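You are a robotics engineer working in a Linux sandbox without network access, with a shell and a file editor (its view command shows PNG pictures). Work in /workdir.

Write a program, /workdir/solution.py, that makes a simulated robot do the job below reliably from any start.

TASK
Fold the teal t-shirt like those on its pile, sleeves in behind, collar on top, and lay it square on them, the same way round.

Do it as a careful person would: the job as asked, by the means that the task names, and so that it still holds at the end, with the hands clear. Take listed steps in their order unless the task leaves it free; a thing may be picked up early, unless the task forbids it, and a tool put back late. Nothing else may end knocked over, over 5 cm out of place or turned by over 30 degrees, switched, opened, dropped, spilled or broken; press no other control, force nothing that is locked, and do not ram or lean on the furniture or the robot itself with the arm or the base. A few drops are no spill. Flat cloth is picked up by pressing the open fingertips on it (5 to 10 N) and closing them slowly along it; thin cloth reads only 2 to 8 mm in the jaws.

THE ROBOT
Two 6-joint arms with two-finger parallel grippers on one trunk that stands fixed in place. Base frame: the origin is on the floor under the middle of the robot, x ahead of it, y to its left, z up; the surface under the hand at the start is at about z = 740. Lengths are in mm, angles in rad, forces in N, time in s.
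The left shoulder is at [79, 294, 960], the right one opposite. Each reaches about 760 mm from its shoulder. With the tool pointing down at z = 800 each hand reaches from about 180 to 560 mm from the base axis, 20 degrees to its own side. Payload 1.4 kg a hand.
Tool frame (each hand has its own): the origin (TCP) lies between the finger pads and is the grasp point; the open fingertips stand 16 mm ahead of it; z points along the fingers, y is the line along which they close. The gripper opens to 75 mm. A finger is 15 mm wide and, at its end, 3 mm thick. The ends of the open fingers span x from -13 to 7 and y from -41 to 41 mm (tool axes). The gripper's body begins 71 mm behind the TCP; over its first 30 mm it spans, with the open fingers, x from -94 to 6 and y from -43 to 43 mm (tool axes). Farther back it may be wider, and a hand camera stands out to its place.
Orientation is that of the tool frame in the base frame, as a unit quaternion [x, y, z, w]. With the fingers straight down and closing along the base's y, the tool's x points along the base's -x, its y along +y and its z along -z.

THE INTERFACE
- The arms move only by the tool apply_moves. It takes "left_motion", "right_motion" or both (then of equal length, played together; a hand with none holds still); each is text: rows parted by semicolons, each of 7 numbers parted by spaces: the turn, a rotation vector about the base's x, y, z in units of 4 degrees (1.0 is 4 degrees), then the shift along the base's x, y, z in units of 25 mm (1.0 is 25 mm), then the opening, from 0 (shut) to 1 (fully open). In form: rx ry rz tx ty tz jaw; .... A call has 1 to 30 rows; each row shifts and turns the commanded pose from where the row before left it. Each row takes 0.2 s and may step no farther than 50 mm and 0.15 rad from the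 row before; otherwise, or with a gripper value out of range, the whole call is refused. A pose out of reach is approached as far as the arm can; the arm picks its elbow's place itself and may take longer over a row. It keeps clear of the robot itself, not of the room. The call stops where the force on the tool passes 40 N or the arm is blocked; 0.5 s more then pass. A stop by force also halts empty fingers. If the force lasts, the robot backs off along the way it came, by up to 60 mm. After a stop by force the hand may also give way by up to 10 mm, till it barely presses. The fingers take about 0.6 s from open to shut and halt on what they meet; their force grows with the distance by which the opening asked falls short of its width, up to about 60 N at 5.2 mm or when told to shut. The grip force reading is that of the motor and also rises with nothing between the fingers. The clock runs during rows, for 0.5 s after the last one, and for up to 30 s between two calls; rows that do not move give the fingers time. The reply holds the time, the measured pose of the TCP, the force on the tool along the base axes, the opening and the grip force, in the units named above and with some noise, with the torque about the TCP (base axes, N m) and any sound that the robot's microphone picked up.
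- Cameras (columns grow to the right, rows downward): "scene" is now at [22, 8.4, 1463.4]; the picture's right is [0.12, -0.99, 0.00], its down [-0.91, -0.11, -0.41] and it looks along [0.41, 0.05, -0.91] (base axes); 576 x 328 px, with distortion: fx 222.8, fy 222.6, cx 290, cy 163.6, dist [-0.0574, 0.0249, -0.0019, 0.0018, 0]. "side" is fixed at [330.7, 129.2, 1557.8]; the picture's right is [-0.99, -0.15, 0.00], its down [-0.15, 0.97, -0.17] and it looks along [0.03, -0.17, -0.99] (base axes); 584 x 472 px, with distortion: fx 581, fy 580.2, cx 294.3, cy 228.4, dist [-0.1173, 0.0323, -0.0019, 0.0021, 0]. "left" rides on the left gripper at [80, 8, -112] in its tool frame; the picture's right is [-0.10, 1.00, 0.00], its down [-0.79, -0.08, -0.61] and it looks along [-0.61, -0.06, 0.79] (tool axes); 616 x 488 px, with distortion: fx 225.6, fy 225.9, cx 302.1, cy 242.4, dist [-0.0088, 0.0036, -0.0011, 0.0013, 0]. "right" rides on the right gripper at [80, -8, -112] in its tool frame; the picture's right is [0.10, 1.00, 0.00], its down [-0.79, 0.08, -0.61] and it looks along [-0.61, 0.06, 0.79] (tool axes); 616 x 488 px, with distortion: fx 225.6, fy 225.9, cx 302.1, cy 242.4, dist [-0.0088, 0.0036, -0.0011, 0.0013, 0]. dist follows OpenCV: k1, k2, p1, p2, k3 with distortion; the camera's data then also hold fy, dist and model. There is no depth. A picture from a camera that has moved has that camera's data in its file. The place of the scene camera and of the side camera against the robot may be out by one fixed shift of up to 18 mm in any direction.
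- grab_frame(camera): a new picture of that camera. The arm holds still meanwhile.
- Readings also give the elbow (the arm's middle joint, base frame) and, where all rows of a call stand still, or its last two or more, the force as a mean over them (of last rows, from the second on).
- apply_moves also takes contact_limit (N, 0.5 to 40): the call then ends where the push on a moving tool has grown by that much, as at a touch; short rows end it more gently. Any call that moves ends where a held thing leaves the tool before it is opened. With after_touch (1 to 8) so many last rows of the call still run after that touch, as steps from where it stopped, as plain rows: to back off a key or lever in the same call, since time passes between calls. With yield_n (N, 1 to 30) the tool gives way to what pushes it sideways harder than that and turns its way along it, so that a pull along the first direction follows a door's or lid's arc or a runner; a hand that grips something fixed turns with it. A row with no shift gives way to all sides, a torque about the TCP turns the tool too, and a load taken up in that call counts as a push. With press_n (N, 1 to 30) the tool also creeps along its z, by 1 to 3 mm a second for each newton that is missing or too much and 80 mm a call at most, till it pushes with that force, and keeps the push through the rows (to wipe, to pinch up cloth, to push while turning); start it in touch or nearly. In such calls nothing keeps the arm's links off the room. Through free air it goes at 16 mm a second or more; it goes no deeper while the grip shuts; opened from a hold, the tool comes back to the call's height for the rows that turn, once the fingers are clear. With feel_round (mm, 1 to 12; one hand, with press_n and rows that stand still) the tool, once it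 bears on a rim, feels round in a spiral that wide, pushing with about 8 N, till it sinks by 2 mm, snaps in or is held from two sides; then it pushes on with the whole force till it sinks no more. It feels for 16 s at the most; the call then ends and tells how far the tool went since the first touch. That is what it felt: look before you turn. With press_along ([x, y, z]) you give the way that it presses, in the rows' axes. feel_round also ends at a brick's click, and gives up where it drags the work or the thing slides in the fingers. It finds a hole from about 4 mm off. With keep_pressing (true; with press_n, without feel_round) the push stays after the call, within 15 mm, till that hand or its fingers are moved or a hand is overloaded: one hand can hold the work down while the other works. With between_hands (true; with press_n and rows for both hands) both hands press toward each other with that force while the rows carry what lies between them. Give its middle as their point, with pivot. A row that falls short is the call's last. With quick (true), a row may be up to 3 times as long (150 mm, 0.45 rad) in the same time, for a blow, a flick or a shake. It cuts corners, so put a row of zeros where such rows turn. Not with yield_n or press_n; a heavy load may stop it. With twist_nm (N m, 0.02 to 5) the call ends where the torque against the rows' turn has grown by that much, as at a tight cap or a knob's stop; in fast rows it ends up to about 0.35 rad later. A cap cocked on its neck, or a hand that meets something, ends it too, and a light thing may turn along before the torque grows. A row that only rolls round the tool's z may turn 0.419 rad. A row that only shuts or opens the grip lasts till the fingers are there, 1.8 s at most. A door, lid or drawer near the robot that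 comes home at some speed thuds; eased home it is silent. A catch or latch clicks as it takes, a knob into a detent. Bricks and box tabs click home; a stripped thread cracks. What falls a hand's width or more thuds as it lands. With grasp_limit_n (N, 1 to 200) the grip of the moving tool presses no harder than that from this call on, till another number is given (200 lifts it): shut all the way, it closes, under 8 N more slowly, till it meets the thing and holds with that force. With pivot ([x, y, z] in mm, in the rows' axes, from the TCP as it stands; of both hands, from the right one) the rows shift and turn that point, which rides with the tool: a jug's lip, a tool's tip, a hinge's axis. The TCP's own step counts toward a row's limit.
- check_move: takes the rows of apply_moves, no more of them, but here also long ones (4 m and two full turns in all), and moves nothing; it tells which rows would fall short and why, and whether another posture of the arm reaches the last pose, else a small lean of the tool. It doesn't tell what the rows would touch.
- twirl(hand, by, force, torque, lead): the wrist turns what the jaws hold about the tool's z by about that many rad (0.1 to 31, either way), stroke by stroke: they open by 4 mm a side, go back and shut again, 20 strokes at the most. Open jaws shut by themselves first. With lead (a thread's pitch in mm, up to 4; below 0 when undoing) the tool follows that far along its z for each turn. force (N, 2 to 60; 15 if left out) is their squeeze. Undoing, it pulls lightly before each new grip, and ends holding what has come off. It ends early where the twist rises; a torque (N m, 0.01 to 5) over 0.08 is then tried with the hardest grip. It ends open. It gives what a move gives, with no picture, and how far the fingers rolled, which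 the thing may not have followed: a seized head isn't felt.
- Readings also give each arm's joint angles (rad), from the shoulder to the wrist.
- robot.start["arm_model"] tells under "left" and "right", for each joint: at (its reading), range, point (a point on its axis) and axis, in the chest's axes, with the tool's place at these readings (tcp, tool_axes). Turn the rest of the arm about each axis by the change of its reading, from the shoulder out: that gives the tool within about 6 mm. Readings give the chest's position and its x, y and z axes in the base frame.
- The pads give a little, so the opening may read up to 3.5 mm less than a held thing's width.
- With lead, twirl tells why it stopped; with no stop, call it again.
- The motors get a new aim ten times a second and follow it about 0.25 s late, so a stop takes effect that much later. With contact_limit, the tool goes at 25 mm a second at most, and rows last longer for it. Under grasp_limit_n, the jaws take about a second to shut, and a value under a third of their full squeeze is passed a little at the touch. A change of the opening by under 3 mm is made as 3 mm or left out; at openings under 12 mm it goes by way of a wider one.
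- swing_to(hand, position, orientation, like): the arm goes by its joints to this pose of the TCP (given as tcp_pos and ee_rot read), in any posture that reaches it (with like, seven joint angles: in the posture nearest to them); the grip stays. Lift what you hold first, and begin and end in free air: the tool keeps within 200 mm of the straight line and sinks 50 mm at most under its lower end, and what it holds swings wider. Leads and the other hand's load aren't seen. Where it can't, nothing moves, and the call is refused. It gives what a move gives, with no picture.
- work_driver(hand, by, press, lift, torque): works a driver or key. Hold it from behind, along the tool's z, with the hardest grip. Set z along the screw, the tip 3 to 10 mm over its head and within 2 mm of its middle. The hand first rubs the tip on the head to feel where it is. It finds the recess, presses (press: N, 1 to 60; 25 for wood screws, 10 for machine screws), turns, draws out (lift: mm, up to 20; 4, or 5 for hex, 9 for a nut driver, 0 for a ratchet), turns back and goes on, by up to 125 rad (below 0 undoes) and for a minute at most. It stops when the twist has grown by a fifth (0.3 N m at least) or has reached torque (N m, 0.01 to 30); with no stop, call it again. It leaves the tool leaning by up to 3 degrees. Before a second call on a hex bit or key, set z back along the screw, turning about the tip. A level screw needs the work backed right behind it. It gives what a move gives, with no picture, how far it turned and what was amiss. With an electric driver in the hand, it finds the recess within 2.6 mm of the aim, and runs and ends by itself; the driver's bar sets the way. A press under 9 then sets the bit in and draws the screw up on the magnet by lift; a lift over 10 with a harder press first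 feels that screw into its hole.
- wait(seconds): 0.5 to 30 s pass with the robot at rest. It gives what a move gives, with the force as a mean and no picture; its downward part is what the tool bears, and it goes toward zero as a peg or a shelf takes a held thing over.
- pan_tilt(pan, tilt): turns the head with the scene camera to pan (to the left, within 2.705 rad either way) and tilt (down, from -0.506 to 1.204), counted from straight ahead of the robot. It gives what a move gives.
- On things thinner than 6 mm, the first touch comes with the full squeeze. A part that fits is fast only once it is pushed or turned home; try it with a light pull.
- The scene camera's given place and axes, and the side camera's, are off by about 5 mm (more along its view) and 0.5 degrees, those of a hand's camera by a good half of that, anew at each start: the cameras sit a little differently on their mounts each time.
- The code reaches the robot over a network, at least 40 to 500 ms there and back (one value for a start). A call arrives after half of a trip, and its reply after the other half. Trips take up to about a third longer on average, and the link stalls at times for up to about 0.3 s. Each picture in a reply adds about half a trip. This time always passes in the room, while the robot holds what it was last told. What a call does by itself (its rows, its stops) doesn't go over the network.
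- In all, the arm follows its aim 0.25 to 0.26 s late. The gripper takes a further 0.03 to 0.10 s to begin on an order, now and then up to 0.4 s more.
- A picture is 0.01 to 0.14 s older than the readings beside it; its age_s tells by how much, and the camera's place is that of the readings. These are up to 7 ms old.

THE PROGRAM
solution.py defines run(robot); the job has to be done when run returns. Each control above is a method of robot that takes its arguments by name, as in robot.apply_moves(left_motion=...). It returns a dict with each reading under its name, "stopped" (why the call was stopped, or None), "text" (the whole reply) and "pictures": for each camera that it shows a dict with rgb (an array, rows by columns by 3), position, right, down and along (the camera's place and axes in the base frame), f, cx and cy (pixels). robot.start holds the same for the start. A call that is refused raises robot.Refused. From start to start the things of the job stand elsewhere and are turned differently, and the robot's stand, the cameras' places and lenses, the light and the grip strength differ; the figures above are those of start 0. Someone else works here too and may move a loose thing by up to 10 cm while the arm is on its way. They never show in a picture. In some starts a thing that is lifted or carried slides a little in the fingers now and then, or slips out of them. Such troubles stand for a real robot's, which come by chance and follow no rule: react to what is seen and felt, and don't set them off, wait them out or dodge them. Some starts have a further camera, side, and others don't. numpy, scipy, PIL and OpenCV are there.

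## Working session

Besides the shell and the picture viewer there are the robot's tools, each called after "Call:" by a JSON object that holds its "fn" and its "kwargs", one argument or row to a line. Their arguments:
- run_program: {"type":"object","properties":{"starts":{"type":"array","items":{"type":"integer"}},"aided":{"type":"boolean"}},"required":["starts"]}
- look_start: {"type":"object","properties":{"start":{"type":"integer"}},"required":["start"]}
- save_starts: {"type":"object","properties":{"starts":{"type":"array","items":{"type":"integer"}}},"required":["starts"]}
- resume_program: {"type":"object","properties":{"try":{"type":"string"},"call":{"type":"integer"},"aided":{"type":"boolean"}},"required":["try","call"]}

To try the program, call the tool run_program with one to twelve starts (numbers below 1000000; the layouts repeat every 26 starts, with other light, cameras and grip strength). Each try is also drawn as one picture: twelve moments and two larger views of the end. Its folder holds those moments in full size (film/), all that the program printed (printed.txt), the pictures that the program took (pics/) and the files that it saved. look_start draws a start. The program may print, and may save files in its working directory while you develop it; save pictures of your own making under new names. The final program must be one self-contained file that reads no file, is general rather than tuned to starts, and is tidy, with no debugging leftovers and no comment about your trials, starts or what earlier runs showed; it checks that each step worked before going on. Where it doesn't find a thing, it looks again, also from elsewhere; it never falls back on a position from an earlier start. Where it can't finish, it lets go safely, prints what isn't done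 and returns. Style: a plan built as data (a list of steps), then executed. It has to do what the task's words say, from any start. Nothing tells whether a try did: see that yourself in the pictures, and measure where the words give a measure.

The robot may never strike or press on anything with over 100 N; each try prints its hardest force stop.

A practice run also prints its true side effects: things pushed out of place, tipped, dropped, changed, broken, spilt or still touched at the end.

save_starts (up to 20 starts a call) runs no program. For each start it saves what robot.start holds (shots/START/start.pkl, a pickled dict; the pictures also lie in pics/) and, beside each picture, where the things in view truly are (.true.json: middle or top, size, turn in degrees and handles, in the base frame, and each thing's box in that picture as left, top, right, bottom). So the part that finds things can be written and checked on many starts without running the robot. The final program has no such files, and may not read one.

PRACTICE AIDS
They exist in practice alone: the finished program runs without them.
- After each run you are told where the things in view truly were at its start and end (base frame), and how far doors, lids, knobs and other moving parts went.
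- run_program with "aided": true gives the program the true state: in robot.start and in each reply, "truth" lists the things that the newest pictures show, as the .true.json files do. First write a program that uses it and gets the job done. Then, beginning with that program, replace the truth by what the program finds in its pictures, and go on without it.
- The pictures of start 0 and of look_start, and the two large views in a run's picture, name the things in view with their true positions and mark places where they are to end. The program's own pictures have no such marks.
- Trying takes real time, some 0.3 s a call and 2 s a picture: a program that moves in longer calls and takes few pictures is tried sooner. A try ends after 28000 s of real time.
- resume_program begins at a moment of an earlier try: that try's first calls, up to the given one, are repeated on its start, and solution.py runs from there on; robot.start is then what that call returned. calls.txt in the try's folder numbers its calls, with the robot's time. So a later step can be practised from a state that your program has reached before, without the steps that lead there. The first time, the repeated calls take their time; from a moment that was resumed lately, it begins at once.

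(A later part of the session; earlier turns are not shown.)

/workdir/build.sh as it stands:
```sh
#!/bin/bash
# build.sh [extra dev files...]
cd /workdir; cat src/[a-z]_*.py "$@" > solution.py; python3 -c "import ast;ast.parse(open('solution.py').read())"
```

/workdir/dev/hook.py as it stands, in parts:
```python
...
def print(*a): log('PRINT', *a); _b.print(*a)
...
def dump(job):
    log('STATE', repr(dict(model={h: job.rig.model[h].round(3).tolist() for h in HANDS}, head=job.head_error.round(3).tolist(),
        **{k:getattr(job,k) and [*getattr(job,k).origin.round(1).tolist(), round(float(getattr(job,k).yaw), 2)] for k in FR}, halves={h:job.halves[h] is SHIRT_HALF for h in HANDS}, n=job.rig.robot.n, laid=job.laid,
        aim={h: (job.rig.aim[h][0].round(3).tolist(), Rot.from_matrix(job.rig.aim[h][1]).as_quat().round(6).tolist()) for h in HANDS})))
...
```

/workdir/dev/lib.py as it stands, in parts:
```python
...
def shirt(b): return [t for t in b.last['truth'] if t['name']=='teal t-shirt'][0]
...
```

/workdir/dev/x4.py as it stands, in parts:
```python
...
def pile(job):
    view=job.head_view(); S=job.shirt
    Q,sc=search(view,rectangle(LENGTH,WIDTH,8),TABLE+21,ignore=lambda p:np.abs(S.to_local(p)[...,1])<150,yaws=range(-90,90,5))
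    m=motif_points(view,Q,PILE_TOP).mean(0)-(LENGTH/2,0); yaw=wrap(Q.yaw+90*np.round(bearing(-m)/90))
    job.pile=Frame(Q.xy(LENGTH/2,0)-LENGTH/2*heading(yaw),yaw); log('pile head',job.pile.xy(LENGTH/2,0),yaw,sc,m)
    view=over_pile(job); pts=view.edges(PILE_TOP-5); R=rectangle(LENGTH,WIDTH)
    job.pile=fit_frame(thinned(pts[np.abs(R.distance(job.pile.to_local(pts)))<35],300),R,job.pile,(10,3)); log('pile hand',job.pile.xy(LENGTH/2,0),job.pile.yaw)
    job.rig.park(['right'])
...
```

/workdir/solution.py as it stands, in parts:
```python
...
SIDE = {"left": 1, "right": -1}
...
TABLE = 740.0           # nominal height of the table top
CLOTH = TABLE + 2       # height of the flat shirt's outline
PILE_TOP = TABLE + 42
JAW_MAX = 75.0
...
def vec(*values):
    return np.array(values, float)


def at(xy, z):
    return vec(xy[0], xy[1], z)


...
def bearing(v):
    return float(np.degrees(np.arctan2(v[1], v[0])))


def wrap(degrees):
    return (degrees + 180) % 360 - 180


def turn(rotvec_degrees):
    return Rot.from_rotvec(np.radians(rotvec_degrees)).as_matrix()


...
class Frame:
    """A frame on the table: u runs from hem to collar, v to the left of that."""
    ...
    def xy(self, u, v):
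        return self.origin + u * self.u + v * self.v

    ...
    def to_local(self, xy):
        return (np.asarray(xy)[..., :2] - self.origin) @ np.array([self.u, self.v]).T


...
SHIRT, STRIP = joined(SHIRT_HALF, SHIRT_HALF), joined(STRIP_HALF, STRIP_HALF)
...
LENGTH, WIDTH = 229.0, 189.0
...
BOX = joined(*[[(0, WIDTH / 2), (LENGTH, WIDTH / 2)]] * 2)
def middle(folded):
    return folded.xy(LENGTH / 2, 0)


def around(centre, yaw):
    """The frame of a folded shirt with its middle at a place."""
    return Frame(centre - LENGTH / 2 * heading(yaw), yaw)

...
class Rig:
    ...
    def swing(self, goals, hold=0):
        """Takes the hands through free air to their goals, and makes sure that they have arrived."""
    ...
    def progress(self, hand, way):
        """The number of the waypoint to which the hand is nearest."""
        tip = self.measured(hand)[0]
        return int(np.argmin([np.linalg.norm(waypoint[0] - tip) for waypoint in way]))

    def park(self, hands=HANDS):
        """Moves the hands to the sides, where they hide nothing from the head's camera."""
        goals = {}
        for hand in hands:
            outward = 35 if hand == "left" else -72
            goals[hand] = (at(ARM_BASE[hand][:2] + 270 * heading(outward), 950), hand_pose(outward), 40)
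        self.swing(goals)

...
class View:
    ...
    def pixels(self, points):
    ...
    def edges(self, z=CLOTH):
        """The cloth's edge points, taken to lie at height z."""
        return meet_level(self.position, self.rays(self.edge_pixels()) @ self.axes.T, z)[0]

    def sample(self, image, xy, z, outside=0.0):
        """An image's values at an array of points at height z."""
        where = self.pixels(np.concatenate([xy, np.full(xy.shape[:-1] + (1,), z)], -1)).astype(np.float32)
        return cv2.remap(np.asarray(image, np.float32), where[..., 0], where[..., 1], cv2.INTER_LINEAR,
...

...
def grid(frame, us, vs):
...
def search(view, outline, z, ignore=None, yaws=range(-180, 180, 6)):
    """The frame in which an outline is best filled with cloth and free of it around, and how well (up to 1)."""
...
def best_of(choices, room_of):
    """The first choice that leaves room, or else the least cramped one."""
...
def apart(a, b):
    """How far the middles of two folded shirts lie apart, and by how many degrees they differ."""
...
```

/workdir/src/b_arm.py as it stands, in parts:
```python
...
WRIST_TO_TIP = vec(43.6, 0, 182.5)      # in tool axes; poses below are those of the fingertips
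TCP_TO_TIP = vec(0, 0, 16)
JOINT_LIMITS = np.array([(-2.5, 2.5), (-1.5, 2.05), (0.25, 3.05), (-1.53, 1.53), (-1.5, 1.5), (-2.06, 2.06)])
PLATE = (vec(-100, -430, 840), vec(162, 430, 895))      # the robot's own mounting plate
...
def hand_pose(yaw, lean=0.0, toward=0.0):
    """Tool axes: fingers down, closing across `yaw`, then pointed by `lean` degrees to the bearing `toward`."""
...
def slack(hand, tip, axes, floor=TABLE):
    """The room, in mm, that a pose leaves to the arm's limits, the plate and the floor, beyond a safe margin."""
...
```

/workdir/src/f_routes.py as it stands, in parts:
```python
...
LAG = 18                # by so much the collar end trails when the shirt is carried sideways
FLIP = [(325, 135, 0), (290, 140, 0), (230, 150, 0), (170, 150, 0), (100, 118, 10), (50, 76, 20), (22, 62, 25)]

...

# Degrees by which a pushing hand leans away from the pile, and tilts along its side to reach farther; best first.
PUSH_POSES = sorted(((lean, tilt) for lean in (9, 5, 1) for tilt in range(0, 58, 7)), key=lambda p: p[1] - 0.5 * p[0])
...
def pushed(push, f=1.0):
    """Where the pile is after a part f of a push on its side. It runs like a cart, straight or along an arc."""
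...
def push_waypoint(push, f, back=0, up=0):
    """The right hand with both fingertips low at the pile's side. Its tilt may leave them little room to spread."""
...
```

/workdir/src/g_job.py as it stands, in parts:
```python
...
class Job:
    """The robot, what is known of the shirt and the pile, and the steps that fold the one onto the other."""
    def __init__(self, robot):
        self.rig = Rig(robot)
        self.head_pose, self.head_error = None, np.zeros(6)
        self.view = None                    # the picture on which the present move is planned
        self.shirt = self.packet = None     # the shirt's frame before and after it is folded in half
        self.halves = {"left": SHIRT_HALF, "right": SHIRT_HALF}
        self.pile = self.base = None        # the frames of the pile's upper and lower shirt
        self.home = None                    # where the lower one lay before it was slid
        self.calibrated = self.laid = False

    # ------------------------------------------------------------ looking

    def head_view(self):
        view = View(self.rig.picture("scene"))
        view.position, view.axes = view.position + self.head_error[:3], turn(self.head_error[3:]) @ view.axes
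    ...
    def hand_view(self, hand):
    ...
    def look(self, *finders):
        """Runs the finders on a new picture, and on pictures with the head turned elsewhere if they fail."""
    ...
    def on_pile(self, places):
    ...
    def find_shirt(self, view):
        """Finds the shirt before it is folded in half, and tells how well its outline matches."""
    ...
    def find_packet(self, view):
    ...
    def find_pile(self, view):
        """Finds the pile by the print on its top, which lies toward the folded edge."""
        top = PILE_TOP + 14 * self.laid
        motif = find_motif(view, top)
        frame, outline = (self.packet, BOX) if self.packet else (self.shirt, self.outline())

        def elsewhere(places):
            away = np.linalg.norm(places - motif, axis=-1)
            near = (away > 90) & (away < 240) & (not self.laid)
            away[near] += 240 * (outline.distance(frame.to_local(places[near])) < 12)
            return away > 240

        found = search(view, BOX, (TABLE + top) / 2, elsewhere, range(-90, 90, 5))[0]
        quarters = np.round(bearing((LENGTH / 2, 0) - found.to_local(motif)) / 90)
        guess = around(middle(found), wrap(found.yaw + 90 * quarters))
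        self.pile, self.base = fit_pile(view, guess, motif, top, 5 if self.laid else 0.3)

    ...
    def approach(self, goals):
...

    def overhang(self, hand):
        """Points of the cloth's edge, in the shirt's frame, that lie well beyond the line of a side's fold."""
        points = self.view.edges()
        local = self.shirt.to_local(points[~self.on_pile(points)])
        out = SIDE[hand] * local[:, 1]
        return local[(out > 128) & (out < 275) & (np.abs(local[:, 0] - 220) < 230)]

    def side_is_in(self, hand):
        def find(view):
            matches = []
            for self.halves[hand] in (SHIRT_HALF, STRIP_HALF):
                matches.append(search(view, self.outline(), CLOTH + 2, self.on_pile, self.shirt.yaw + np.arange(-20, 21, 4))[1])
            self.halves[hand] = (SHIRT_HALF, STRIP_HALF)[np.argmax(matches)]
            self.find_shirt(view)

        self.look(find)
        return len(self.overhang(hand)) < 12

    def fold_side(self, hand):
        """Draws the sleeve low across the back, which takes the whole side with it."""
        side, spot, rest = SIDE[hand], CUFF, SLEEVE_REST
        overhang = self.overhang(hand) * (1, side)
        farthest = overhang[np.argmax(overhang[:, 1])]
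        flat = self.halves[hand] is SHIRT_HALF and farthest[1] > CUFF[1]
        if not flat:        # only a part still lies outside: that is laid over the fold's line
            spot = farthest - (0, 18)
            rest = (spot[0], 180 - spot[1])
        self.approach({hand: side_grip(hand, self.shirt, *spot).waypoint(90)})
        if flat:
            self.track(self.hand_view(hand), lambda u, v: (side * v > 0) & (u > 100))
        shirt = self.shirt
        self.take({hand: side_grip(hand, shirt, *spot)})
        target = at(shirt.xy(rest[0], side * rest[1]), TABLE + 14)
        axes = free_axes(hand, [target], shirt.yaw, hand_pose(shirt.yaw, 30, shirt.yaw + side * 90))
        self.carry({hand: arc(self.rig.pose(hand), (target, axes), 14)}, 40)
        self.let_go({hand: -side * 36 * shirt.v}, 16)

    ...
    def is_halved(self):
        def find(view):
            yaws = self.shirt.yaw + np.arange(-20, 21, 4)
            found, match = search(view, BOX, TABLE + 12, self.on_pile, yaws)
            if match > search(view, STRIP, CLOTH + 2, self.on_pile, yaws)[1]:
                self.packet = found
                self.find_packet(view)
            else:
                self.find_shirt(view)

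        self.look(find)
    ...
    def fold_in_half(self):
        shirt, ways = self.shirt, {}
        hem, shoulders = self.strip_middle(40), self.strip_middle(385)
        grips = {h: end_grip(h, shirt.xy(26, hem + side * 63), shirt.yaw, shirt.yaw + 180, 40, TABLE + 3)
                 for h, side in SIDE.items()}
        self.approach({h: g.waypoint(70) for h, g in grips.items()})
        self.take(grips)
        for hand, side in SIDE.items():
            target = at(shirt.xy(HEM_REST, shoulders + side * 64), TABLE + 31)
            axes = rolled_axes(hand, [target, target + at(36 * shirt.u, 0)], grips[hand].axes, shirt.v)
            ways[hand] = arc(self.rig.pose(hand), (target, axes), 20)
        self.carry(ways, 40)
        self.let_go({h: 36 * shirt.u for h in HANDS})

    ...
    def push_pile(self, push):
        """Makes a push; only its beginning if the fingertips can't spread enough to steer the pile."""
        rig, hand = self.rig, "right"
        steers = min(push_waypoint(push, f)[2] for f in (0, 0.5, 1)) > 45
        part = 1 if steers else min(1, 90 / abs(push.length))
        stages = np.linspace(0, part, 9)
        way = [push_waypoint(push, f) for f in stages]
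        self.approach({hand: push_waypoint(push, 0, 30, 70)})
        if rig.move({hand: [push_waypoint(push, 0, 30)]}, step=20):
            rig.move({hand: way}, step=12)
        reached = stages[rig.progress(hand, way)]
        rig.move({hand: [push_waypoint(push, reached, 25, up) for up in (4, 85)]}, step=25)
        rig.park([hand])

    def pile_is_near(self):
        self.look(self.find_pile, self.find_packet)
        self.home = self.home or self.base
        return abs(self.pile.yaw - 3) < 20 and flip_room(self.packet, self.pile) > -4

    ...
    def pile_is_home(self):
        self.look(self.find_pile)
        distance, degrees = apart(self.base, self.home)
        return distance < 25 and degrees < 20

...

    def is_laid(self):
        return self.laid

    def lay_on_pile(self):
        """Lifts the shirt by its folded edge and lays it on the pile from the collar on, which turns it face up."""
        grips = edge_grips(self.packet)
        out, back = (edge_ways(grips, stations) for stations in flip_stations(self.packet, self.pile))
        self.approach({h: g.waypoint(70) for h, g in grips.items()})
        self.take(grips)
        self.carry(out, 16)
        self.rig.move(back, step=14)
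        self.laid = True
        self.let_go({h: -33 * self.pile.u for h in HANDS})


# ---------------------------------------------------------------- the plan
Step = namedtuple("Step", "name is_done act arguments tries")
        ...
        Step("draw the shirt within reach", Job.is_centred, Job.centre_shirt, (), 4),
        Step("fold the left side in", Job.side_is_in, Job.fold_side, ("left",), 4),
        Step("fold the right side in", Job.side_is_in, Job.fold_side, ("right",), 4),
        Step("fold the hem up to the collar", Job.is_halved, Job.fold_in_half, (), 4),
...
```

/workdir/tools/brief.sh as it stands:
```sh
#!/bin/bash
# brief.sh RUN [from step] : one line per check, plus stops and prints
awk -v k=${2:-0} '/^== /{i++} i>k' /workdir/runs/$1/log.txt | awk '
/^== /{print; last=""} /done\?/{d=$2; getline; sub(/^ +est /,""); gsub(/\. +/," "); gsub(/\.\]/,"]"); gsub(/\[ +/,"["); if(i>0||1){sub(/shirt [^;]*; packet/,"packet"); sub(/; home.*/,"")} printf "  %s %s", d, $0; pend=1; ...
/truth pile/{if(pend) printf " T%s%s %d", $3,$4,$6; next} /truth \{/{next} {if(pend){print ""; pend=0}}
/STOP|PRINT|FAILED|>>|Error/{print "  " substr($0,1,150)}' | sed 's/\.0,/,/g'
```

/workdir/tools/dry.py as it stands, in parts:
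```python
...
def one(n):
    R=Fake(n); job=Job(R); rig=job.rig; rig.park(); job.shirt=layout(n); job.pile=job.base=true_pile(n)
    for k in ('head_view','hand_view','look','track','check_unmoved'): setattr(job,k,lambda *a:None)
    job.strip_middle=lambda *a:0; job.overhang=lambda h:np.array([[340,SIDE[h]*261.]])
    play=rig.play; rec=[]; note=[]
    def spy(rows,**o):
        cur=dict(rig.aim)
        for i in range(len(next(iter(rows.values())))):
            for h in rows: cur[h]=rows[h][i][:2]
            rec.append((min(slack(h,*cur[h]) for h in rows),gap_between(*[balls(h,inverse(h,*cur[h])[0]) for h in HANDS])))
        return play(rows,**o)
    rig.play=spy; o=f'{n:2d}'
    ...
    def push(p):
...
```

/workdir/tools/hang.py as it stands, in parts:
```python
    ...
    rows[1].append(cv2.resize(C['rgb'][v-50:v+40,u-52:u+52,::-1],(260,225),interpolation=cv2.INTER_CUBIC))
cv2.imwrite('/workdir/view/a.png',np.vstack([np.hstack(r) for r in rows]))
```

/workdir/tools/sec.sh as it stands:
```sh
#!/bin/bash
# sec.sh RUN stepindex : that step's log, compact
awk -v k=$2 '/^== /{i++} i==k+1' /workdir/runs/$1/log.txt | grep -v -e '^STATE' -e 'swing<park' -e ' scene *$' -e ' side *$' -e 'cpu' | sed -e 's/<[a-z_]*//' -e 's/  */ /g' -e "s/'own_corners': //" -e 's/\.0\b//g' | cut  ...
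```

```bash
cd /workdir && python3 - <<'E'
s=open('src/g_job.py').read()
def rep(a,b):
    global s
    assert s.count(a)==1,(a,s.count(a)); s=s.replace(a,b)
rep('''        quarters = np.round(bearing((LENGTH / 2, 0) - found.to_local(motif)) / 90)
        guess = around(middle(found), wrap(found.yaw + 90 * quarters))
''','''        off = wrap(self.base.yaw - found.yaw) if self.laid else bearing((LENGTH / 2, 0) - found.to_local(motif))
        guess = around(middle(found), wrap(found.yaw + 90 * np.round(off / 90)))
''')
rep('''    def overhang(self, hand):
        """Points of the cloth's edge, in the shirt's frame, that lie well beyond the line of a side's fold."""''','''    def overhang(self, hand, limit):
        """Points of the cloth's edge, in the shirt's frame, that lie farther to a side than the limit."""''')
rep("(out > 128)","(out > limit)")
rep("def side_is_in(self, hand):","def side_is_in(self, hand, limit):")
rep("return len(self.overhang(hand)) < 12","return len(self.overhang(hand, limit)) < 8")
rep("def fold_side(self, hand):","def fold_side(self, hand, limit):")
rep("self.overhang(hand) * (1, side)","self.overhang(hand, limit) * (1, side)")
rep("rest = (spot[0], 180 - spot[1])","rest = (spot[0], min(180 - spot[1], 62))")
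rep('''            yaws = self.shirt.yaw + np.arange(-20, 21, 4)
            found, match = search(view, BOX, TABLE + 12, self.on_pile, yaws)
            if match > search(view, STRIP, CLOTH + 2, self.on_pile, yaws)[1]:
                self.packet = found
                self.find_packet(view)
            else:
                self.find_shirt(view)
''','''            self.packet = None
            places = grid(Frame((0, 0), 0), np.arange(180, 900, 5.0), np.arange(-400, 480, 5.0))
            cloth = self.shirt.to_local(places[(view.sample(view.garment, places, CLOTH) > 0.5) & ~self.on_pile(places)])
            along = cloth[np.abs(cloth[:, 1]) < 150, 0]
            if len(along) and np.ptp(np.percentile(along, (3, 97))) < 1.25 * LENGTH:
                self.packet = self.shirt
                self.find_packet(view)
            else:
                self.find_shirt(view)
''')
rep('''        self.approach({hand: push_waypoint(push, 0, 30, 70)})
''','''        self.approach({hand: push_waypoint(push, 0, 30, 70)})
        self.home = self.home or push.start
''')
rep('''        reached = stages[rig.progress(hand, way)]
''','''        reached = stages[rig.progress(hand, way)]
        self.pile = self.base = pushed(push, reached)
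''')
rep('''        self.home = self.home or self.base
''','')
rep('''        self.look(self.find_pile)
        distance, degrees = apart(self.base, self.home)''','''        if self.home is None:
            return True
        self.look(self.find_pile)
        distance, degrees = apart(self.base, self.home)''')
rep('''    def is_laid(self):
        return self.laid
''','''    def is_laid(self):
        if not self.laid:
            self.look(self.find_pile, self.find_packet)
        return self.laid

    def top_outline(self):
        """The outline of the pile with the shirt on it, in the pile's frame, as a hand's camera sees it from above."""
        hand = "right"
        self.rig.swing({hand: overhead(hand, self.pile)}, hold=2)
        view = self.hand_view(hand)
        self.rig.park([hand])
        self.top_view = view
        local = self.pile.to_local(view.edges(PILE_TOP + 8))
        return local[BOX.distance(local) < 120]
''')
rep('''Step("fold the left side in", Job.side_is_in, Job.fold_side, ("left",), 4),
        Step("fold the right side in", Job.side_is_in, Job.fold_side, ("right",), 4),''','''Step("fold the left side in", Job.side_is_in, Job.fold_side, ("left", 112), 4),
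        Step("fold the right side in", Job.side_is_in, Job.fold_side, ("right", 112), 4),''')
rep("shirt.xy(26, hem + side * 63)","shirt.xy(26, hem + side * 66)")
rep("shoulders + side * 64)","shoulders + side * 66)")
open('src/g_job.py','w').write(s)
s=open('src/f_routes.py').read()
rep("FLIP = [(325, 135, 0), (290, 140, 0), (230, 150, 0), (170, 150, 0), (100, 118, 10), (50, 76, 20), (22, 62, 25)]","FLIP = [(325, 135, 0), (280, 132, 0), (230, 126, 0), (170, 116, 0), (100, 96, 10), (50, 74, 20), (16, 62, 25)]")
rep('''# Degrees by which a pushing''','''def overhead(hand, pile):
    """A waypoint at which the hand's camera is right above the pile, with the fingers out of its way."""
    across = pile.yaw - SIDE[hand] * 90
    axes = hand_pose(across, -12, across)
    return at(middle(pile), PILE_TOP + 340) - axes @ TIP_TO_CAMERA, axes, JAW_MAX


# Degrees by which a pushing''')
open('src/f_routes.py','w').write(s)
s=open('src/b_arm.py').read()
rep("TCP_TO_TIP = vec(0, 0, 16)\n","TCP_TO_TIP, TIP_TO_CAMERA = vec(0, 0, 16), vec(80, 0, -128)\n")
open('src/b_arm.py','w').write(s)
E
cat >> dev/hook.py <<'E'
def top_pic(job, name):
    job.top_outline(); v=job.top_view
    P=grid(job.pile,np.arange(275,-45,-1.),np.arange(140,-140,-1.))
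    im=cv2.remap(v.rgb[:,:,::-1].astype(np.uint8), *np.moveaxis(v.pixels(np.dstack([P,np.full(P.shape[:2],PILE_TOP+10)])).astype(np.float32),-1,0), cv2.INTER_CUBIC)
    cv2.imwrite(name+'.png',im)
    import pickle; pickle.dump(dict(rgb=v.rgb.astype(np.uint8),position=v.position,right=v.axes[:,0],down=v.axes[:,1],along=v.axes[:,2],f=v.lens[0,0],fy=v.lens[1,1],cx=v.lens[0,2],cy=v.lens[1,2],dist=v.dist,pile=[*job.pile.origin,job.pile.yaw]),open(name+'.pkl','wb'))
def _lay(job, f=Job.lay_on_pile):
    f(job); top_pic(job,'top1')
PLAN=[s._replace(act=_lay) if s.act is Job.lay_on_pile else s for s in PLAN]
E
./build.sh dev/hook.py; cat > /tmp/t.py <<'E'
exec(open('/workdir/solution.py').read())
import builtins; print=builtins.print
for c in ((325,-150),(415,-150),(500,-150),(500,-100),(415,-220)):
    print(c,[round(slack('right',*overhead('right',around(vec(*c),y))[:2])) for y in (-15,0,20)])
E
python3 /tmp/t.py; sed -i "s/job.overhang=lambda h:/job.overhang=lambda h,l:/" tools/dry.py; nproc
```

```text
(325, -150) [-58, -40, -17]
(415, -150) [-117, -105, -37]
(500, -150) [-104, -101, -97]
(500, -100) [-126, -101, -95]
(415, -220) [-80, -45, -10]
2
```

```bash
cd /workdir && python3 - <<'E'
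s=open('src/f_routes.py').read()
a=s.index("def overhead"); b=s.index("# Degrees by which a pushing")
s=s[:a]+'''def overhead(pile):
    """A waypoint at which the right hand's camera is above the pile, with the fingers out of its way."""
    def waypoint(u, tilt):
        axes = turn(-tilt * at(pile.v, 0)) @ hand_pose(pile.yaw + 90, -8, pile.yaw + 90)
        return at(pile.xy(u, -25), PILE_TOP + 290) - axes @ TIP_TO_CAMERA, axes, JAW_MAX

    choices = (waypoint(u, tilt) for u in (110, 70, 30) for tilt in (0, 10, 20, 30))
    return best_of(choices, lambda w: slack("right", *w[:2]))


'''+s[b:]
open('src/f_routes.py','w').write(s)
s=open('src/g_job.py').read()
s=s.replace("overhead(hand, self.pile)","overhead(self.pile)")
open('src/g_job.py','w').write(s)
E
./build.sh dev/hook.py; cat > /tmp/t.py <<'E'
exec(open('/workdir/solution.py').read())
import builtins; print=builtins.print
for c in ((325,-150),(415,-150),(500,-150),(500,-100),(415,-220)):
    o=[]
    for y in (-15,0,20):
        P=around(vec(*c),y); w=overhead(P); o.append((round(slack('right',*w[:2])),round(np.degrees(np.arccos(-w[1][2,2]))),round(P.to_local(w[0]+w[1]@TIP_TO_CAMERA)[0])))
    print(c,o)
E
python3 /tmp/t.py
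```

```text
(325, -150) [(3, 8, 110), (14, 8, 110), (29, 8, 110)]
(415, -150) [(28, 21, 110), (22, 13, 110), (12, 8, 110)]
(500, -150) [(3, 31, 70), (11, 31, 110), (14, 13, 110)]
(500, -100) [(-8, 31, 30), (10, 31, 70), (5, 21, 110)]
(415, -220) [(25, 13, 110), (9, 8, 110), (31, 8, 110)]
```

Call:
{"fn": "run_program", "kwargs": {
  "starts": [3,6,20,13,0,2,4,5,7,8,10,18],
  "aided": true
}}

```text
start 3: the program ran to its end; ended at 284 s after 145 calls; force stops 0; side effects: none; picture: runs/040_start3/film.png
truly, at the start (base frame, mm): teal t-shirt middle [425.0, -92.0, 742.0], its own corners (two of the hem, then the upper outer ends) [[214.0, -284.0, 742.0], [176.0, 47.0, 742.0], [511.0, 171.0, 743.0], [568.0, -330.0, 743.0]], the middle of its top edge [627.0, -69.0, 742.0], 100% lying open; folded teal t-shirt middle [382.0, -457.0, 771.0], turned -67.0 degrees; folded teal t-shirt middle [390.0, -450.0, 750.0], turned -69.0 degrees
truly, at the end (base frame, mm): teal t-shirt middle [369.0, -451.0, 793.0], its own corners (two of the hem, then the upper outer ends) [[419.0, -340.0, 784.0], [471.0, -482.0, 787.0], [392.0, -377.0, 796.0], [420.0, -492.0, 798.0]], the middle of its top edge [485.0, -432.0, 783.0], 29% lying open; folded teal t-shirt middle [374.0, -455.0, 771.0], turned -77.0 degrees; folded teal t-shirt middle [389.0, -446.0, 750.0], turned -74.0 degrees

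start 6: the program ran to its end; ended at 272 s after 162 calls; force stops 0; side effects: none; picture: runs/040_start6/film.png
truly, at the start (base frame, mm): teal t-shirt middle [426.0, 129.0, 742.0], its own corners (two of the hem, then the upper outer ends) [[173.0, -2.0, 742.0], [221.0, 328.0, 742.0], [577.0, 362.0, 743.0], [503.0, -137.0, 743.0]], the middle of its top edge [627.0, 99.0, 742.0], 100% lying open; folded teal t-shirt middle [424.0, -302.0, 771.0], turned -109.0 degrees; folded teal t-shirt middle [434.0, -300.0, 750.0], turned -112.0 degrees
truly, at the end (base frame, mm): teal t-shirt middle [415.0, -286.0, 794.0], its own corners (two of the hem, then the upper outer ends) [[528.0, -265.0, 786.0], [479.0, -352.0, 786.0], [446.0, -251.0, 800.0], [427.0, -354.0, 795.0]], the middle of its top edge [528.0, -309.0, 783.0], 27% lying open; folded teal t-shirt middle [429.0, -294.0, 771.0], turned -112.0 degrees; folded teal t-shirt middle [436.0, -293.0, 750.0], turned -114.0 degrees

start 20: the program ran to its end; ended at 361 s after 194 calls; force stops 1, the hardest at 40 N; side effects: none; picture: runs/040_start20/film.png
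truly, at the start (base frame, mm): teal t-shirt middle [591.0, 49.0, 742.0], its own corners (two of the hem, then the upper outer ends) [[317.0, -33.0, 742.0], [426.0, 282.0, 742.0], [782.0, 250.0, 743.0], [617.0, -227.0, 743.0]], the middle of its top edge [782.0, -17.0, 742.0], 100% lying open
truly, at the end (base frame, mm): teal t-shirt middle [550.0, -431.0, 794.0], its own corners (two of the hem, then the upper outer ends) [[658.0, -384.0, 788.0], [620.0, -514.0, 786.0], [591.0, -408.0, 791.0], [562.0, -502.0, 799.0]], the middle of its top edge [661.0, -465.0, 783.0], 27% lying open

start 13: the program ran to its end; ended at 286 s after 139 calls; force stops 0; side effects: none; picture: runs/040_start13/film.png
truly, at the start (base frame, mm): teal t-shirt middle [536.0, -44.0, 742.0], its own corners (two of the hem, then the upper outer ends) [[347.0, -257.0, 742.0], [273.0, 67.0, 742.0], [592.0, 228.0, 743.0], [704.0, -264.0, 743.0]], the middle of its top edge [734.0, 1.0, 742.0], 100% lying open
truly, at the end (base frame, mm): teal t-shirt middle [594.0, 75.0, 753.0], its own corners (two of the hem, then the upper outer ends) [[627.0, 108.0, 749.0], [612.0, 173.0, 771.0], [606.0, 156.0, 752.0], [602.0, 70.0, 749.0]], the middle of its top edge [708.0, 33.0, 742.0], 27% lying open; folded teal t-shirt middle [518.0, -539.0, 771.0], turned -85.0 degrees; folded teal t-shirt middle [530.0, -531.0, 750.0], turned -87.0 degrees
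draw the shirt within reach: the cloth has slipped from the fingers
fold the left side in: the cloth has slipped from the fingers
turn the folded shirt round: the left hand cannot get to its place
turn the folded shirt round: the left hand cannot get to its place
BUG turn the folded shirt round Trouble('the left hand cannot get to its place')

start 0: the program ran to its end; ended at 348 s after 177 calls; force stops 0; side effects: none; picture: runs/040_start0/film.png
truly, at the start (base frame, mm): teal t-shirt middle [473.0, 32.0, 742.0], its own corners (two of the hem, then the upper outer ends) [[245.0, -138.0, 742.0], [239.0, 195.0, 742.0], [583.0, 287.0, 743.0], [592.0, -218.0, 743.0]], the middle of its top edge [676.0, 36.0, 742.0], 100% lying open
truly, at the end (base frame, mm): teal t-shirt middle [545.0, -389.0, 796.0], its own corners (two of the hem, then the upper outer ends) [[655.0, -370.0, 788.0], [591.0, -476.0, 788.0], [607.0, -344.0, 801.0], [558.0, -457.0, 802.0]], the middle of its top edge [645.0, -434.0, 783.0], 26% lying open

start 2: the program ran to its end; ended at 288 s after 174 calls; force stops 0; side effects: none; picture: runs/040_start2/film.png
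truly, at the start (base frame, mm): teal t-shirt middle [517.0, -72.0, 742.0], its own corners (two of the hem, then the upper outer ends) [[370.0, -317.0, 742.0], [238.0, -12.0, 742.0], [522.0, 205.0, 743.0], [722.0, -259.0, 743.0]], the middle of its top edge [703.0, 8.0, 742.0], 100% lying open; folded teal t-shirt middle [441.0, -503.0, 771.0], turned -70.0 degrees; folded teal t-shirt middle [450.0, -494.0, 750.0], turned -72.0 degrees
truly, at the end (base frame, mm): teal t-shirt middle [432.0, -497.0, 794.0], its own corners (two of the hem, then the upper outer ends) [[526.0, -426.0, 789.0], [526.0, -523.0, 790.0], [457.0, -445.0, 795.0], [484.0, -534.0, 794.0]], the middle of its top edge [543.0, -466.0, 783.0], 29% lying open; folded teal t-shirt middle [447.0, -493.0, 771.0], turned -79.0 degrees; folded teal t-shirt middle [460.0, -486.0, 750.0], turned -79.0 degrees

start 4: the program ran to its end; ended at 241 s after 148 calls; force stops 0; side effects: none; picture: runs/040_start4/film.png
truly, at the start (base frame, mm): teal t-shirt middle [508.0, -12.0, 742.0], its own corners (two of the hem, then the upper outer ends) [[314.0, -221.0, 742.0], [248.0, 105.0, 742.0], [570.0, 258.0, 743.0], [671.0, -236.0, 743.0]], the middle of its top edge [707.0, 29.0, 742.0], 100% lying open; folded teal t-shirt middle [352.0, -499.0, 771.0], turned -88.0 degrees; folded teal t-shirt middle [362.0, -494.0, 750.0], turned -91.0 degrees
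truly, at the end (base frame, mm): teal t-shirt middle [351.0, -500.0, 794.0], its own corners (two of the hem, then the upper outer ends) [[442.0, -434.0, 786.0], [423.0, -542.0, 795.0], [401.0, -453.0, 796.0], [383.0, -558.0, 806.0]], the middle of its top edge [471.0, -517.0, 779.0], 30% lying open; folded teal t-shirt middle [354.0, -489.0, 771.0], turned -94.0 degrees; folded teal t-shirt middle [371.0, -491.0, 750.0], turned -91.0 degrees

start 5: the program ran to its end; ended at 277 s after 164 calls; force stops 0; side effects: none; picture: runs/040_start5/film.png
truly, at the start (base frame, mm): teal t-shirt middle [459.0, -104.0, 742.0], its own corners (two of the hem, then the upper outer ends) [[221.0, -261.0, 742.0], [235.0, 72.0, 742.0], [585.0, 143.0, 743.0], [563.0, -361.0, 743.0]], the middle of its top edge [662.0, -113.0, 742.0], 100% lying open; folded teal t-shirt middle [457.0, -447.0, 771.0], turned -104.0 degrees; folded teal t-shirt middle [466.0, -447.0, 750.0], turned -106.0 degrees
truly, at the end (base frame, mm): teal t-shirt middle [440.0, -446.0, 797.0], its own corners (two of the hem, then the upper outer ends) [[526.0, -416.0, 788.0], [494.0, -474.0, 788.0], [504.0, -412.0, 802.0], [480.0, -518.0, 797.0]], the middle of its top edge [561.0, -471.0, 777.0], 27% lying open; folded teal t-shirt middle [448.0, -433.0, 771.0], turned -108.0 degrees; folded teal t-shirt middle [465.0, -443.0, 750.0], turned -106.0 degrees

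start 7: the program ran to its end; ended at 302 s after 171 calls; force stops 0; side effects: none; picture: runs/040_start7/film.png
truly, at the start (base frame, mm): teal t-shirt middle [519.0, 104.0, 742.0], its own corners (two of the hem, then the upper outer ends) [[294.0, -70.0, 742.0], [282.0, 262.0, 742.0], [625.0, 360.0, 743.0], [643.0, -144.0, 743.0]], the middle of its top edge [722.0, 111.0, 742.0], 100% lying open; folded teal t-shirt middle [498.0, -426.0, 771.0], turned -108.0 degrees; folded teal t-shirt middle [507.0, -424.0, 750.0], turned -110.0 degrees
truly, at the end (base frame, mm): teal t-shirt middle [481.0, -416.0, 792.0], its own corners (two of the hem, then the upper outer ends) [[593.0, -340.0, 787.0], [541.0, -503.0, 786.0], [535.0, -376.0, 798.0], [500.0, -476.0, 791.0]], the middle of its top edge [597.0, -459.0, 783.0], 32% lying open; folded teal t-shirt middle [489.0, -422.0, 771.0], turned -108.0 degrees; folded teal t-shirt middle [504.0, -423.0, 750.0], turned -108.0 degrees

start 8: the program ran to its end; ended at 224 s after 136 calls; force stops 0; side effects: none; picture: runs/040_start8/film.png
truly, at the start (base frame, mm): teal t-shirt middle [499.0, 13.0, 742.0], its own corners (two of the hem, then the upper outer ends) [[260.0, -142.0, 742.0], [276.0, 190.0, 742.0], [626.0, 259.0, 743.0], [601.0, -245.0, 743.0]], the middle of its top edge [702.0, 3.0, 742.0], 100% lying open; folded teal t-shirt middle [456.0, -390.0, 771.0], turned -67.0 degrees; folded teal t-shirt middle [464.0, -382.0, 750.0], turned -70.0 degrees
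truly, at the end (base frame, mm): teal t-shirt middle [455.0, -394.0, 794.0], its own corners (two of the hem, then the upper outer ends) [[509.0, -295.0, 788.0], [555.0, -417.0, 788.0], [474.0, -343.0, 791.0], [506.0, -431.0, 801.0]], the middle of its top edge [560.0, -358.0, 775.0], 27% lying open; folded teal t-shirt middle [439.0, -387.0, 771.0], turned -71.0 degrees; folded teal t-shirt middle [460.0, -381.0, 750.0], turned -67.0 degrees

start 10: the program ran to its end; ended at 315 s after 168 calls; force stops 0; side effects: none; picture: runs/040_start10/film.png
truly, at the start (base frame, mm): teal t-shirt middle [442.0, -106.0, 742.0], its own corners (two of the hem, then the upper outer ends) [[221.0, -286.0, 742.0], [201.0, 46.0, 742.0], [541.0, 153.0, 743.0], [572.0, -350.0, 743.0]], the middle of its top edge [645.0, -93.0, 742.0], 100% lying open; folded teal t-shirt middle [508.0, -469.0, 771.0], turned -102.0 degrees; folded teal t-shirt middle [518.0, -471.0, 750.0], turned -105.0 degrees
truly, at the end (base frame, mm): teal t-shirt middle [485.0, -453.0, 793.0], its own corners (two of the hem, then the upper outer ends) [[616.0, -389.0, 797.0], [550.0, -562.0, 786.0], [521.0, -421.0, 795.0], [504.0, -506.0, 786.0]], the middle of its top edge [594.0, -480.0, 783.0], 30% lying open; folded teal t-shirt middle [501.0, -460.0, 771.0], turned -105.0 degrees; folded teal t-shirt middle [511.0, -462.0, 750.0], turned -106.0 degrees

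start 18: the program ran to its end; ended at 317 s after 158 calls; force stops 0; side effects: tee pile was pushed out of place; picture: runs/040_start18/film.png
truly, at the start (base frame, mm): teal t-shirt middle [497.0, -110.0, 742.0], its own corners (two of the hem, then the upper outer ends) [[228.0, -205.0, 742.0], [321.0, 114.0, 742.0], [677.0, 101.0, 743.0], [537.0, -384.0, 743.0]], the middle of its top edge [692.0, -166.0, 742.0], 100% lying open
truly, at the end (base frame, mm): teal t-shirt middle [386.0, -185.0, 797.0], its own corners (two of the hem, then the upper outer ends) [[480.0, -113.0, 790.0], [451.0, -235.0, 788.0], [431.0, -131.0, 808.0], [423.0, -234.0, 800.0]], the middle of its top edge [496.0, -183.0, 767.0], 26% lying open
slide the pile back: no way is found to slide the pile
slide the pile back: no way is found to slide the pile
slide the pile back: no way is found to slide the pile
slide the pile back: no way is found to slide the pile
slide the pile back: no way is found to slide the pile
slide the pile back: no way is found to slide the pile
FAILED slide the pile back
```

```bash
cd /workdir; cat > tools/tops.py <<'E'
# tops.py NNN [name] [cols] [scale]: the hand camera's pictures from above the pile
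import sys,glob,cv2,numpy as np,os
name=sys.argv[2] if len(sys.argv)>2 else 'top1'; n=int(sys.argv[3]) if len(sys.argv)>3 else 6; k=float(sys.argv[4]) if len(sys.argv)>4 else .75
R=[]
for N in sys.argv[1].split(','):
  for d in sorted(glob.glob(f'/workdir/runs/{N}_start*'),key=lambda d:int(d.split('start')[1])):
    for nm in name.split(','):
        if not os.path.exists(f'{d}/{nm}.png'): continue
        im=cv2.imread(f'{d}/{nm}.png'); cv2.rectangle(im,(46,46),(234,275),(0,0,255),1); cv2.putText(im,d.split('start')[1],(2,18),0,.7,(0,255,255),2); R.append(im)
R+=[0*R[0]]*(-len(R)%n); im=np.vstack([np.hstack(R[i:i+n]) for i in range(0,len(R),n)])
cv2.imwrite('/workdir/view/a.png',cv2.resize(im,None,fx=k,fy=k,interpolation=cv2.INTER_AREA))
E
python3 tools/tops.py 040
```

```text
(no output)
```

View /workdir/view/a.png

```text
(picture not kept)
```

```bash
cd /workdir; tools/brief.sh 040_start13 1 | cut -c1-170; tools/sec.sh 040_start13 5 260 | grep -v -e truth -e File -e "^ *[~^]" | head -20; tools/brief.sh 040_start18 6 | cut -c1-170 | head -14; grep -h "^STATE" runs/040_start18/log.txt | tail -1 | grep -o "'pile.*'halves"; grep STOP runs/040_start20/log.txt | cut -c1-300
```

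```text
== draw the shirt within reach
  False shirt [328 -92] 11; pile [512 -545] 1; base [526 -545] -1 T[518,-539, 5 T[530,-531, 3
  PRINT draw the shirt within reach: the cloth has slipped from the fingers
  True shirt [263 -16] -4; pile [512 -545] 2; base [526 -545] -1 T[518,-539, 5 T[530,-531, 3
== fold the left side in
  False shirt [264 -15] -5; pile [512 -545] 2; base [526 -545] -1 T[518,-539, 5 T[530,-531, 3
  [58] carry<fold_side  t=105 |l14 [618  49 823] e[-18 144  84] F[0 0 0] w0.0 g43 A19 q[0.4, 1.13, 0, 0.78, 0.73, 1.6, 0.4] want[-0.59, 1.44, 0.65, 0.
  PRINT fold the left side in: the cloth has slipped from the fingers
  True shirt [266 -40] 15; pile [512 -545] 2; base [526 -545] -1 T[518,-539, 5 T[530,-531, 3
== fold the right side in
  False shirt [266 -40] 15; pile [512 -545] 2; base [526 -545] -1 T[518,-539, 5 T[530,-531, 3
  False shirt [310 -26] 18; pile [512 -545] 2; base [526 -545] -1 T[518,-539, 5 T[530,-531, 3
  True shirt [311 -30] 17; pile [512 -545] 2; base [526 -545] -1 T[518,-539, 5 T[530,-531, 3
== fold the hem up to the collar
  False shirt [311 -28] 17; pile [512 -545] 2; base [526 -545] -1 T[518,-539, 5 T[530,-531, 3
  True packet [536 56] 13; pile [512 -545] 2; base [526 -545] -1 T[518,-539, 5 T[530,-531, 3
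== turn the folded shirt round
  False packet [557 26] 25; pile [512 -545] 2; base [526 -545] -1 T[518,-539, 5 T[530,-531, 3
  PRINT turn the folded shirt round: the left hand cannot get to its place
  False packet [536 55] 13; pile [512 -545] 2; base [526 -545] -1 T[518,-539, 5 T[530,-531, 3
       >> left hand out of reach, approached as far as the arm can: row 5 (row 5: joint 4 at its end (1 is at the shoulder); short by 2.0 mm and 0.0 rad
       >> left hand out of reach, approached as far as the arm can: row 2 (row 2: joint 4 at its end (1 is at the shoulder); short by 7.0 mm and 0.035 r
       >> left hand out of reach, approached as far as the arm can: row 3 (row 3: joint 4 at its end (1 is at the shoulder); short by 2.0 mm and 0.0 rad
  PRINT turn the folded shirt round: the left hand cannot get to its place
== turn the folded shirt round
 done? False
 est shirt [311. -28.] 17; packet [557. 26.] 25; pile [ 512. -545.] 2; base [ 526. -545.] -1
[110] swing t=221 |l13 [557 103 814] e[25 -4 -5] F[-3 0 -1] w54 g0 A6 q[0.25, 1.23, 0, 0.54, 1.42, 1.45, 1.53] want[-0.26, 1.22, 0.55, 1.52, -0.12, -1.54]
[111] swing t=222 |l2 [559 103 816] e[27 -5 -4] F[-3 1 -0] w54 g0 A6 q[0.25, 1.23, 0, 0.54, 1.42, 1.45, 1.53] want[-0.26, 1.22, 0.55, 1.52, -0.12, -1.54]
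[112] swing t=224 |l2 [559 103 816] e[27 -5 -4] F[-2 0 -1] w54 g0 A6 q[0.25, 1.23, 0, 0.54, 1.42, 1.45, 1.53] want[-0.26, 1.22, 0.55, 1.52, -0.12, -1.54]
PRINT turn the folded shirt round: the left hand cannot get to its place
[113] let_go t=225 |l1 [561 103 817] e[29 -5 -3] F[-4 0 -1] w36 g0 A7 q[0.25, 1.23, 0, 0.53, 1.41, 1.45, 1.53] want[-0.26, 1.22, 0.55, 1.52, -0.12, -1.54]
[114] let_go t=228 |l7 [532 109 900] e[-0 1 -1] F[-2 1 1] w36 g0
 done? False
 est shirt [311. -28.] 17; packet [536. 55.] 13; pile [ 512. -545.] 2; base [ 526. -545.] -1
[118] swing t=237 |l12 [529 140 815] e[ 1 -0 -1] F[-2 0 1] w54 g0
[120] pinch t=239 |l1 [528 141 778] e[0 0 0] F[ 0 -1 0] w54 g0
[121] pinch t=240 |l2 [527 141 755] e[-1 1 0] F[-3 0 -0] w54 g0
[122] pinch t=242 |l4 [527 140 751] e[-0 0 -4] F[-1 1 6] w53.8 g0
[123] pinch t=244 |l8 [604 111 776] e[ 38 -13 12] F[-7 3 33] w0 g43 A10 q[0.35, 1.42, 0, 0.28, 1.36, 1.86, 1.37] want[-0.36, 1.47, 0.25, 1.54, 0.29, -1.42]
 >> left hand out of reach, approached as far as the arm can: row 5 (row 5: joint 4 at its end (1 is at the shoulder); short by 2 mm and 0 rad)
[124] take t=246 |l2 [547 131 753] e[ 0 -0 -32] F[ 1 0 -1] w0 g43
 >> left hand out of reach, approached as far as the arm can: row 2 (row 2: joint 4 at its end (1 is at the shoulder); short by 7 mm and 0.035 rad)
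[125] pinch t=248 |l1 [523 141 779] e[-15 5 4] F[ 2 0 -1] w53.8 g0 A4 q[0.35, 1.22, 0, 0.65, 1.45, 1.87, 1.43] want[-0.35, 1.21, 0.66, 1.38, 0.29, -1.42]
== slide the pile within reach
  False packet [499 86] -170; pile [423 -589] 14; base [431 -586] 12 T[440,-581, 17 T[450,-569, 14
  False packet [499 86] -170; pile [406 -504] 10; base [417 -510] 7 T[425,-497, 12 T[434,-493, 10
  True packet [499 86] -171; pile [377 -183] 3; base [388 -180] 3
== lay the shirt on the pile
  False packet [499 86] -170; pile [377 -182] 3; base [388 -180] 3
  True packet [499 86] -170; pile [377 -182] 3; base [388 -180] 3
== slide the pile back
  False packet [499 86] -170; pile [364 -197] -0; base [363 -181] -1
  PRINT slide the pile back: no way is found to slide the pile
  False packet [499 86] -170; pile [364 -197] -0; base [363 -181] -0
  PRINT slide the pile back: no way is found to slide the pile
  False packet [499 86] -170; pile [364 -197] -0; base [363 -181] -0
  PRINT slide the pile back: no way is found to slide the pile
'pile': [249.7, -196.3, -0.28], 'base': [248.9, -179.7, -0.49], 'home': [318.5, -608.9, 11.59], 'halves
[167] push_pile<return_pile  t=295 |r11 [ 421 -124  745] e[ 4 38 -5] F[-0 -1  1] w75.1 g0 A7 q[0.58, 0.72, 0.0, 1.81, 0.6, 1.62, -1.56] want[0.54, 0.68, 1.88, 0.62, -0.13, -1.67] STOP stopped in row 11 (right hand): the force on the tool passed its limit at 40 N (the readings are from after the stop
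```

```bash
cd /workdir && tools/sec.sh 040_start13 1 230 | grep -v -e "truth pile" | head -22;  tools/sec.sh 040_start13 2 230 | grep -v -e "truth pile" | head -16; tools/brief.sh 040_start20 8 | cut -c1-150
```

```text
== draw the shirt within reach
 done? False
 est shirt [328. -92.] 11; pile [ 512. -545.] 1; base [ 526. -545.] -1
 truth {[[347, -257, 742], [273, 67, 742], [592, 228, 743], [704, -264, 743]], 'neck': [734, 1, 742], 'top_z': 748}
[28] swing t=48 |l14 [365 76 812] e[-1 0 -1] F[-1 1 1] w46.1 g0 |r14 [ 427 -233 815] e[1 2 2] F[-0 0 -0] w46.1 g0
[30] pinch t=51 |l2 [367 75 776] e[-0 -1 1] F[ 1 -1 -0] w46.1 g0 |r2 [ 427 -233 775] e[1 1 1] F[-0 -0 2] w46.1 g0
[31] pinch t=52 |l3 [367 75 753] e[ 0 -1 1] F[0 1 2] w46.1 g0 |r3 [ 426 -234 753] e[-0 1 1] F[-0 0 1] w46.1 g0
[32] pinch t=54 |l4 [367 75 752] e[-0 -0 -0] F[-1 -1 7] w45.9 g0 |r4 [ 428 -233 746] e[ 2 2 -6] F[-4 -2 17] w45.9 g0
[33] pinch t=57 |l8 [372 58 748] e[-1 4 -4] F[-1 1 6] w0 g40 |r8 [ 429 -213 746] e[ 7 -0 -5] F[-2 -2 10] w2.9 g55
[34] take t=58 |l1 [373 56 764] e[ 1 2 -3] F[-0 0 -1] w0 g40
[35] pinch t=60 |l1 [369 66 773] e[-0 -0 -2] F[ 0 -1 -1] w46.4 g0
[36] pinch t=62 |l3 [369 65 752] e[ 0 -1 1] F[ 0 -0 6] w46.3 g0
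[37] pinch t=64 |l4 [369 65 752] e[-0 -1 0] F[-1 -0 7] w46.3 g0
[38] pinch t=66 |l8 [374 47 749] e[-0 3 -3] F[-1 0 7] w1.6 g0
[39] carry t=70 |l13 [322 136 750] e[ 0 -1 -3] F[ 0 0 -0] w0 g42 |r13 [ 325 -137 750] e[ 3 1 -2] F[ 1 -1 1] w2.9 g55
[40] carry t=74 |l14 [374 43 751] e[-0 -1 -3] F[-1 1 -1] w0 g42 |r14 [ 423 -213 748] e[ 1 0 -3] F[-1 1 2] w2.9 g55
PRINT draw the shirt within reach: the cloth has slipped from the fingers
[41] withdraw t=75 |r1 [ 423 -212 748] e[ 0 1 -3] F[-0 0 1] w2.9 g55
[42] let_go t=76 |l1 [375 47 753] e[ 0 3 -1] F[0 1 5] w35.8 g0 |r1 [ 423 -212 747] e[ 1 1 -3] F[-1 -0 1] w35.6 g0
[43] let_go t=79 |l8 [376 45 835] e[ 1 1 -4] F[-0 1 -1] w36 g0 |r8 [ 422 -213 830] e[-0 -0 -5] F[-0 -0 -1] w35.8 g0
 done? True
 est shirt [263. -16.] -4; pile [ 512. -545.] 2; base [ 526. -545.] -1
== fold the left side in
 done? False
 est shirt [264. -15.] -5; pile [ 512. -545.] 2; base [ 526. -545.] -1
 truth {[[360, -251, 742], [263, 54, 753], [590, 211, 742], [573, -285, 741]], 'neck': [680, -40, 742], 'top_z': 774}
[51] swing t=93 |l12 [614 214 830] e[-0 -1 -2] F[-0 0 -0] w36 g0
[53] hand_view left
[54] pinch t=96 |l2 [607 213 774] e[-1 1 -1] F[-1 0 -0] w36 g0
[55] pinch t=98 |l2 [606 212 755] e[-1 0 3] F[ 2 -1 11] w35.8 g0
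[56] pinch t=99 |l4 [606 212 754] e[-1 0 3] F[-1 0 11] w35.8 g0
[57] pinch t=102 |l8 [610 199 754] e[0 5 2] F[-3 2 8] w0.7 g55
[58] carry t=105 |l14 [618 49 823] e[-18 144 84] F[0 0 0] w0 g43 A19 q[0.4, 1.13, 0, 0.78, 0.73, 1.6, 0.4] want[-0.59, 1.44, 0.65, 0.24, 0.06, -0.56] STOP stopped in row 8 (left hand): the held thing left the tool; the commanded p
PRINT fold the left side in: the cloth has slipped from the fingers
[59] let_go t=107 |l1 [618 50 822] e[-1 0 -1] F[ 1 0 -0] w36 g0
[60] let_go t=109 |l7 [617 50 906] e[-0 1 -1] F[-2 0 0] w36 g0
 done? True
 est shirt [266. -40.] 15; pile [ 512. -545.] 2; base [ 526. -545.] -1
== slide the pile back
  False packet [521 70] -189; pile [477 -156] 13; base [478 -155] 13
  [167] push_pile<return_pile  t=295 |r11 [ 421 -124  745] e[ 4 38 -5] F[-0 -1  1] w75.1 g0 A7 q[0.58, 0.72, 0, 1.81, 0.6, 1.62, -1.56] want[0.54, 0.6
  False packet [521 70] -189; pile [502 -194] 28; base [503 -193] 28
  False packet [521 70] -189; pile [551 -272] 30; base [551 -271] 30
  False packet [521 70] -189; pile [588 -336] 24; base [589 -334] 24
  True packet [521 70] -189; pile [569 -439] -17; base [569 -424] -17
```

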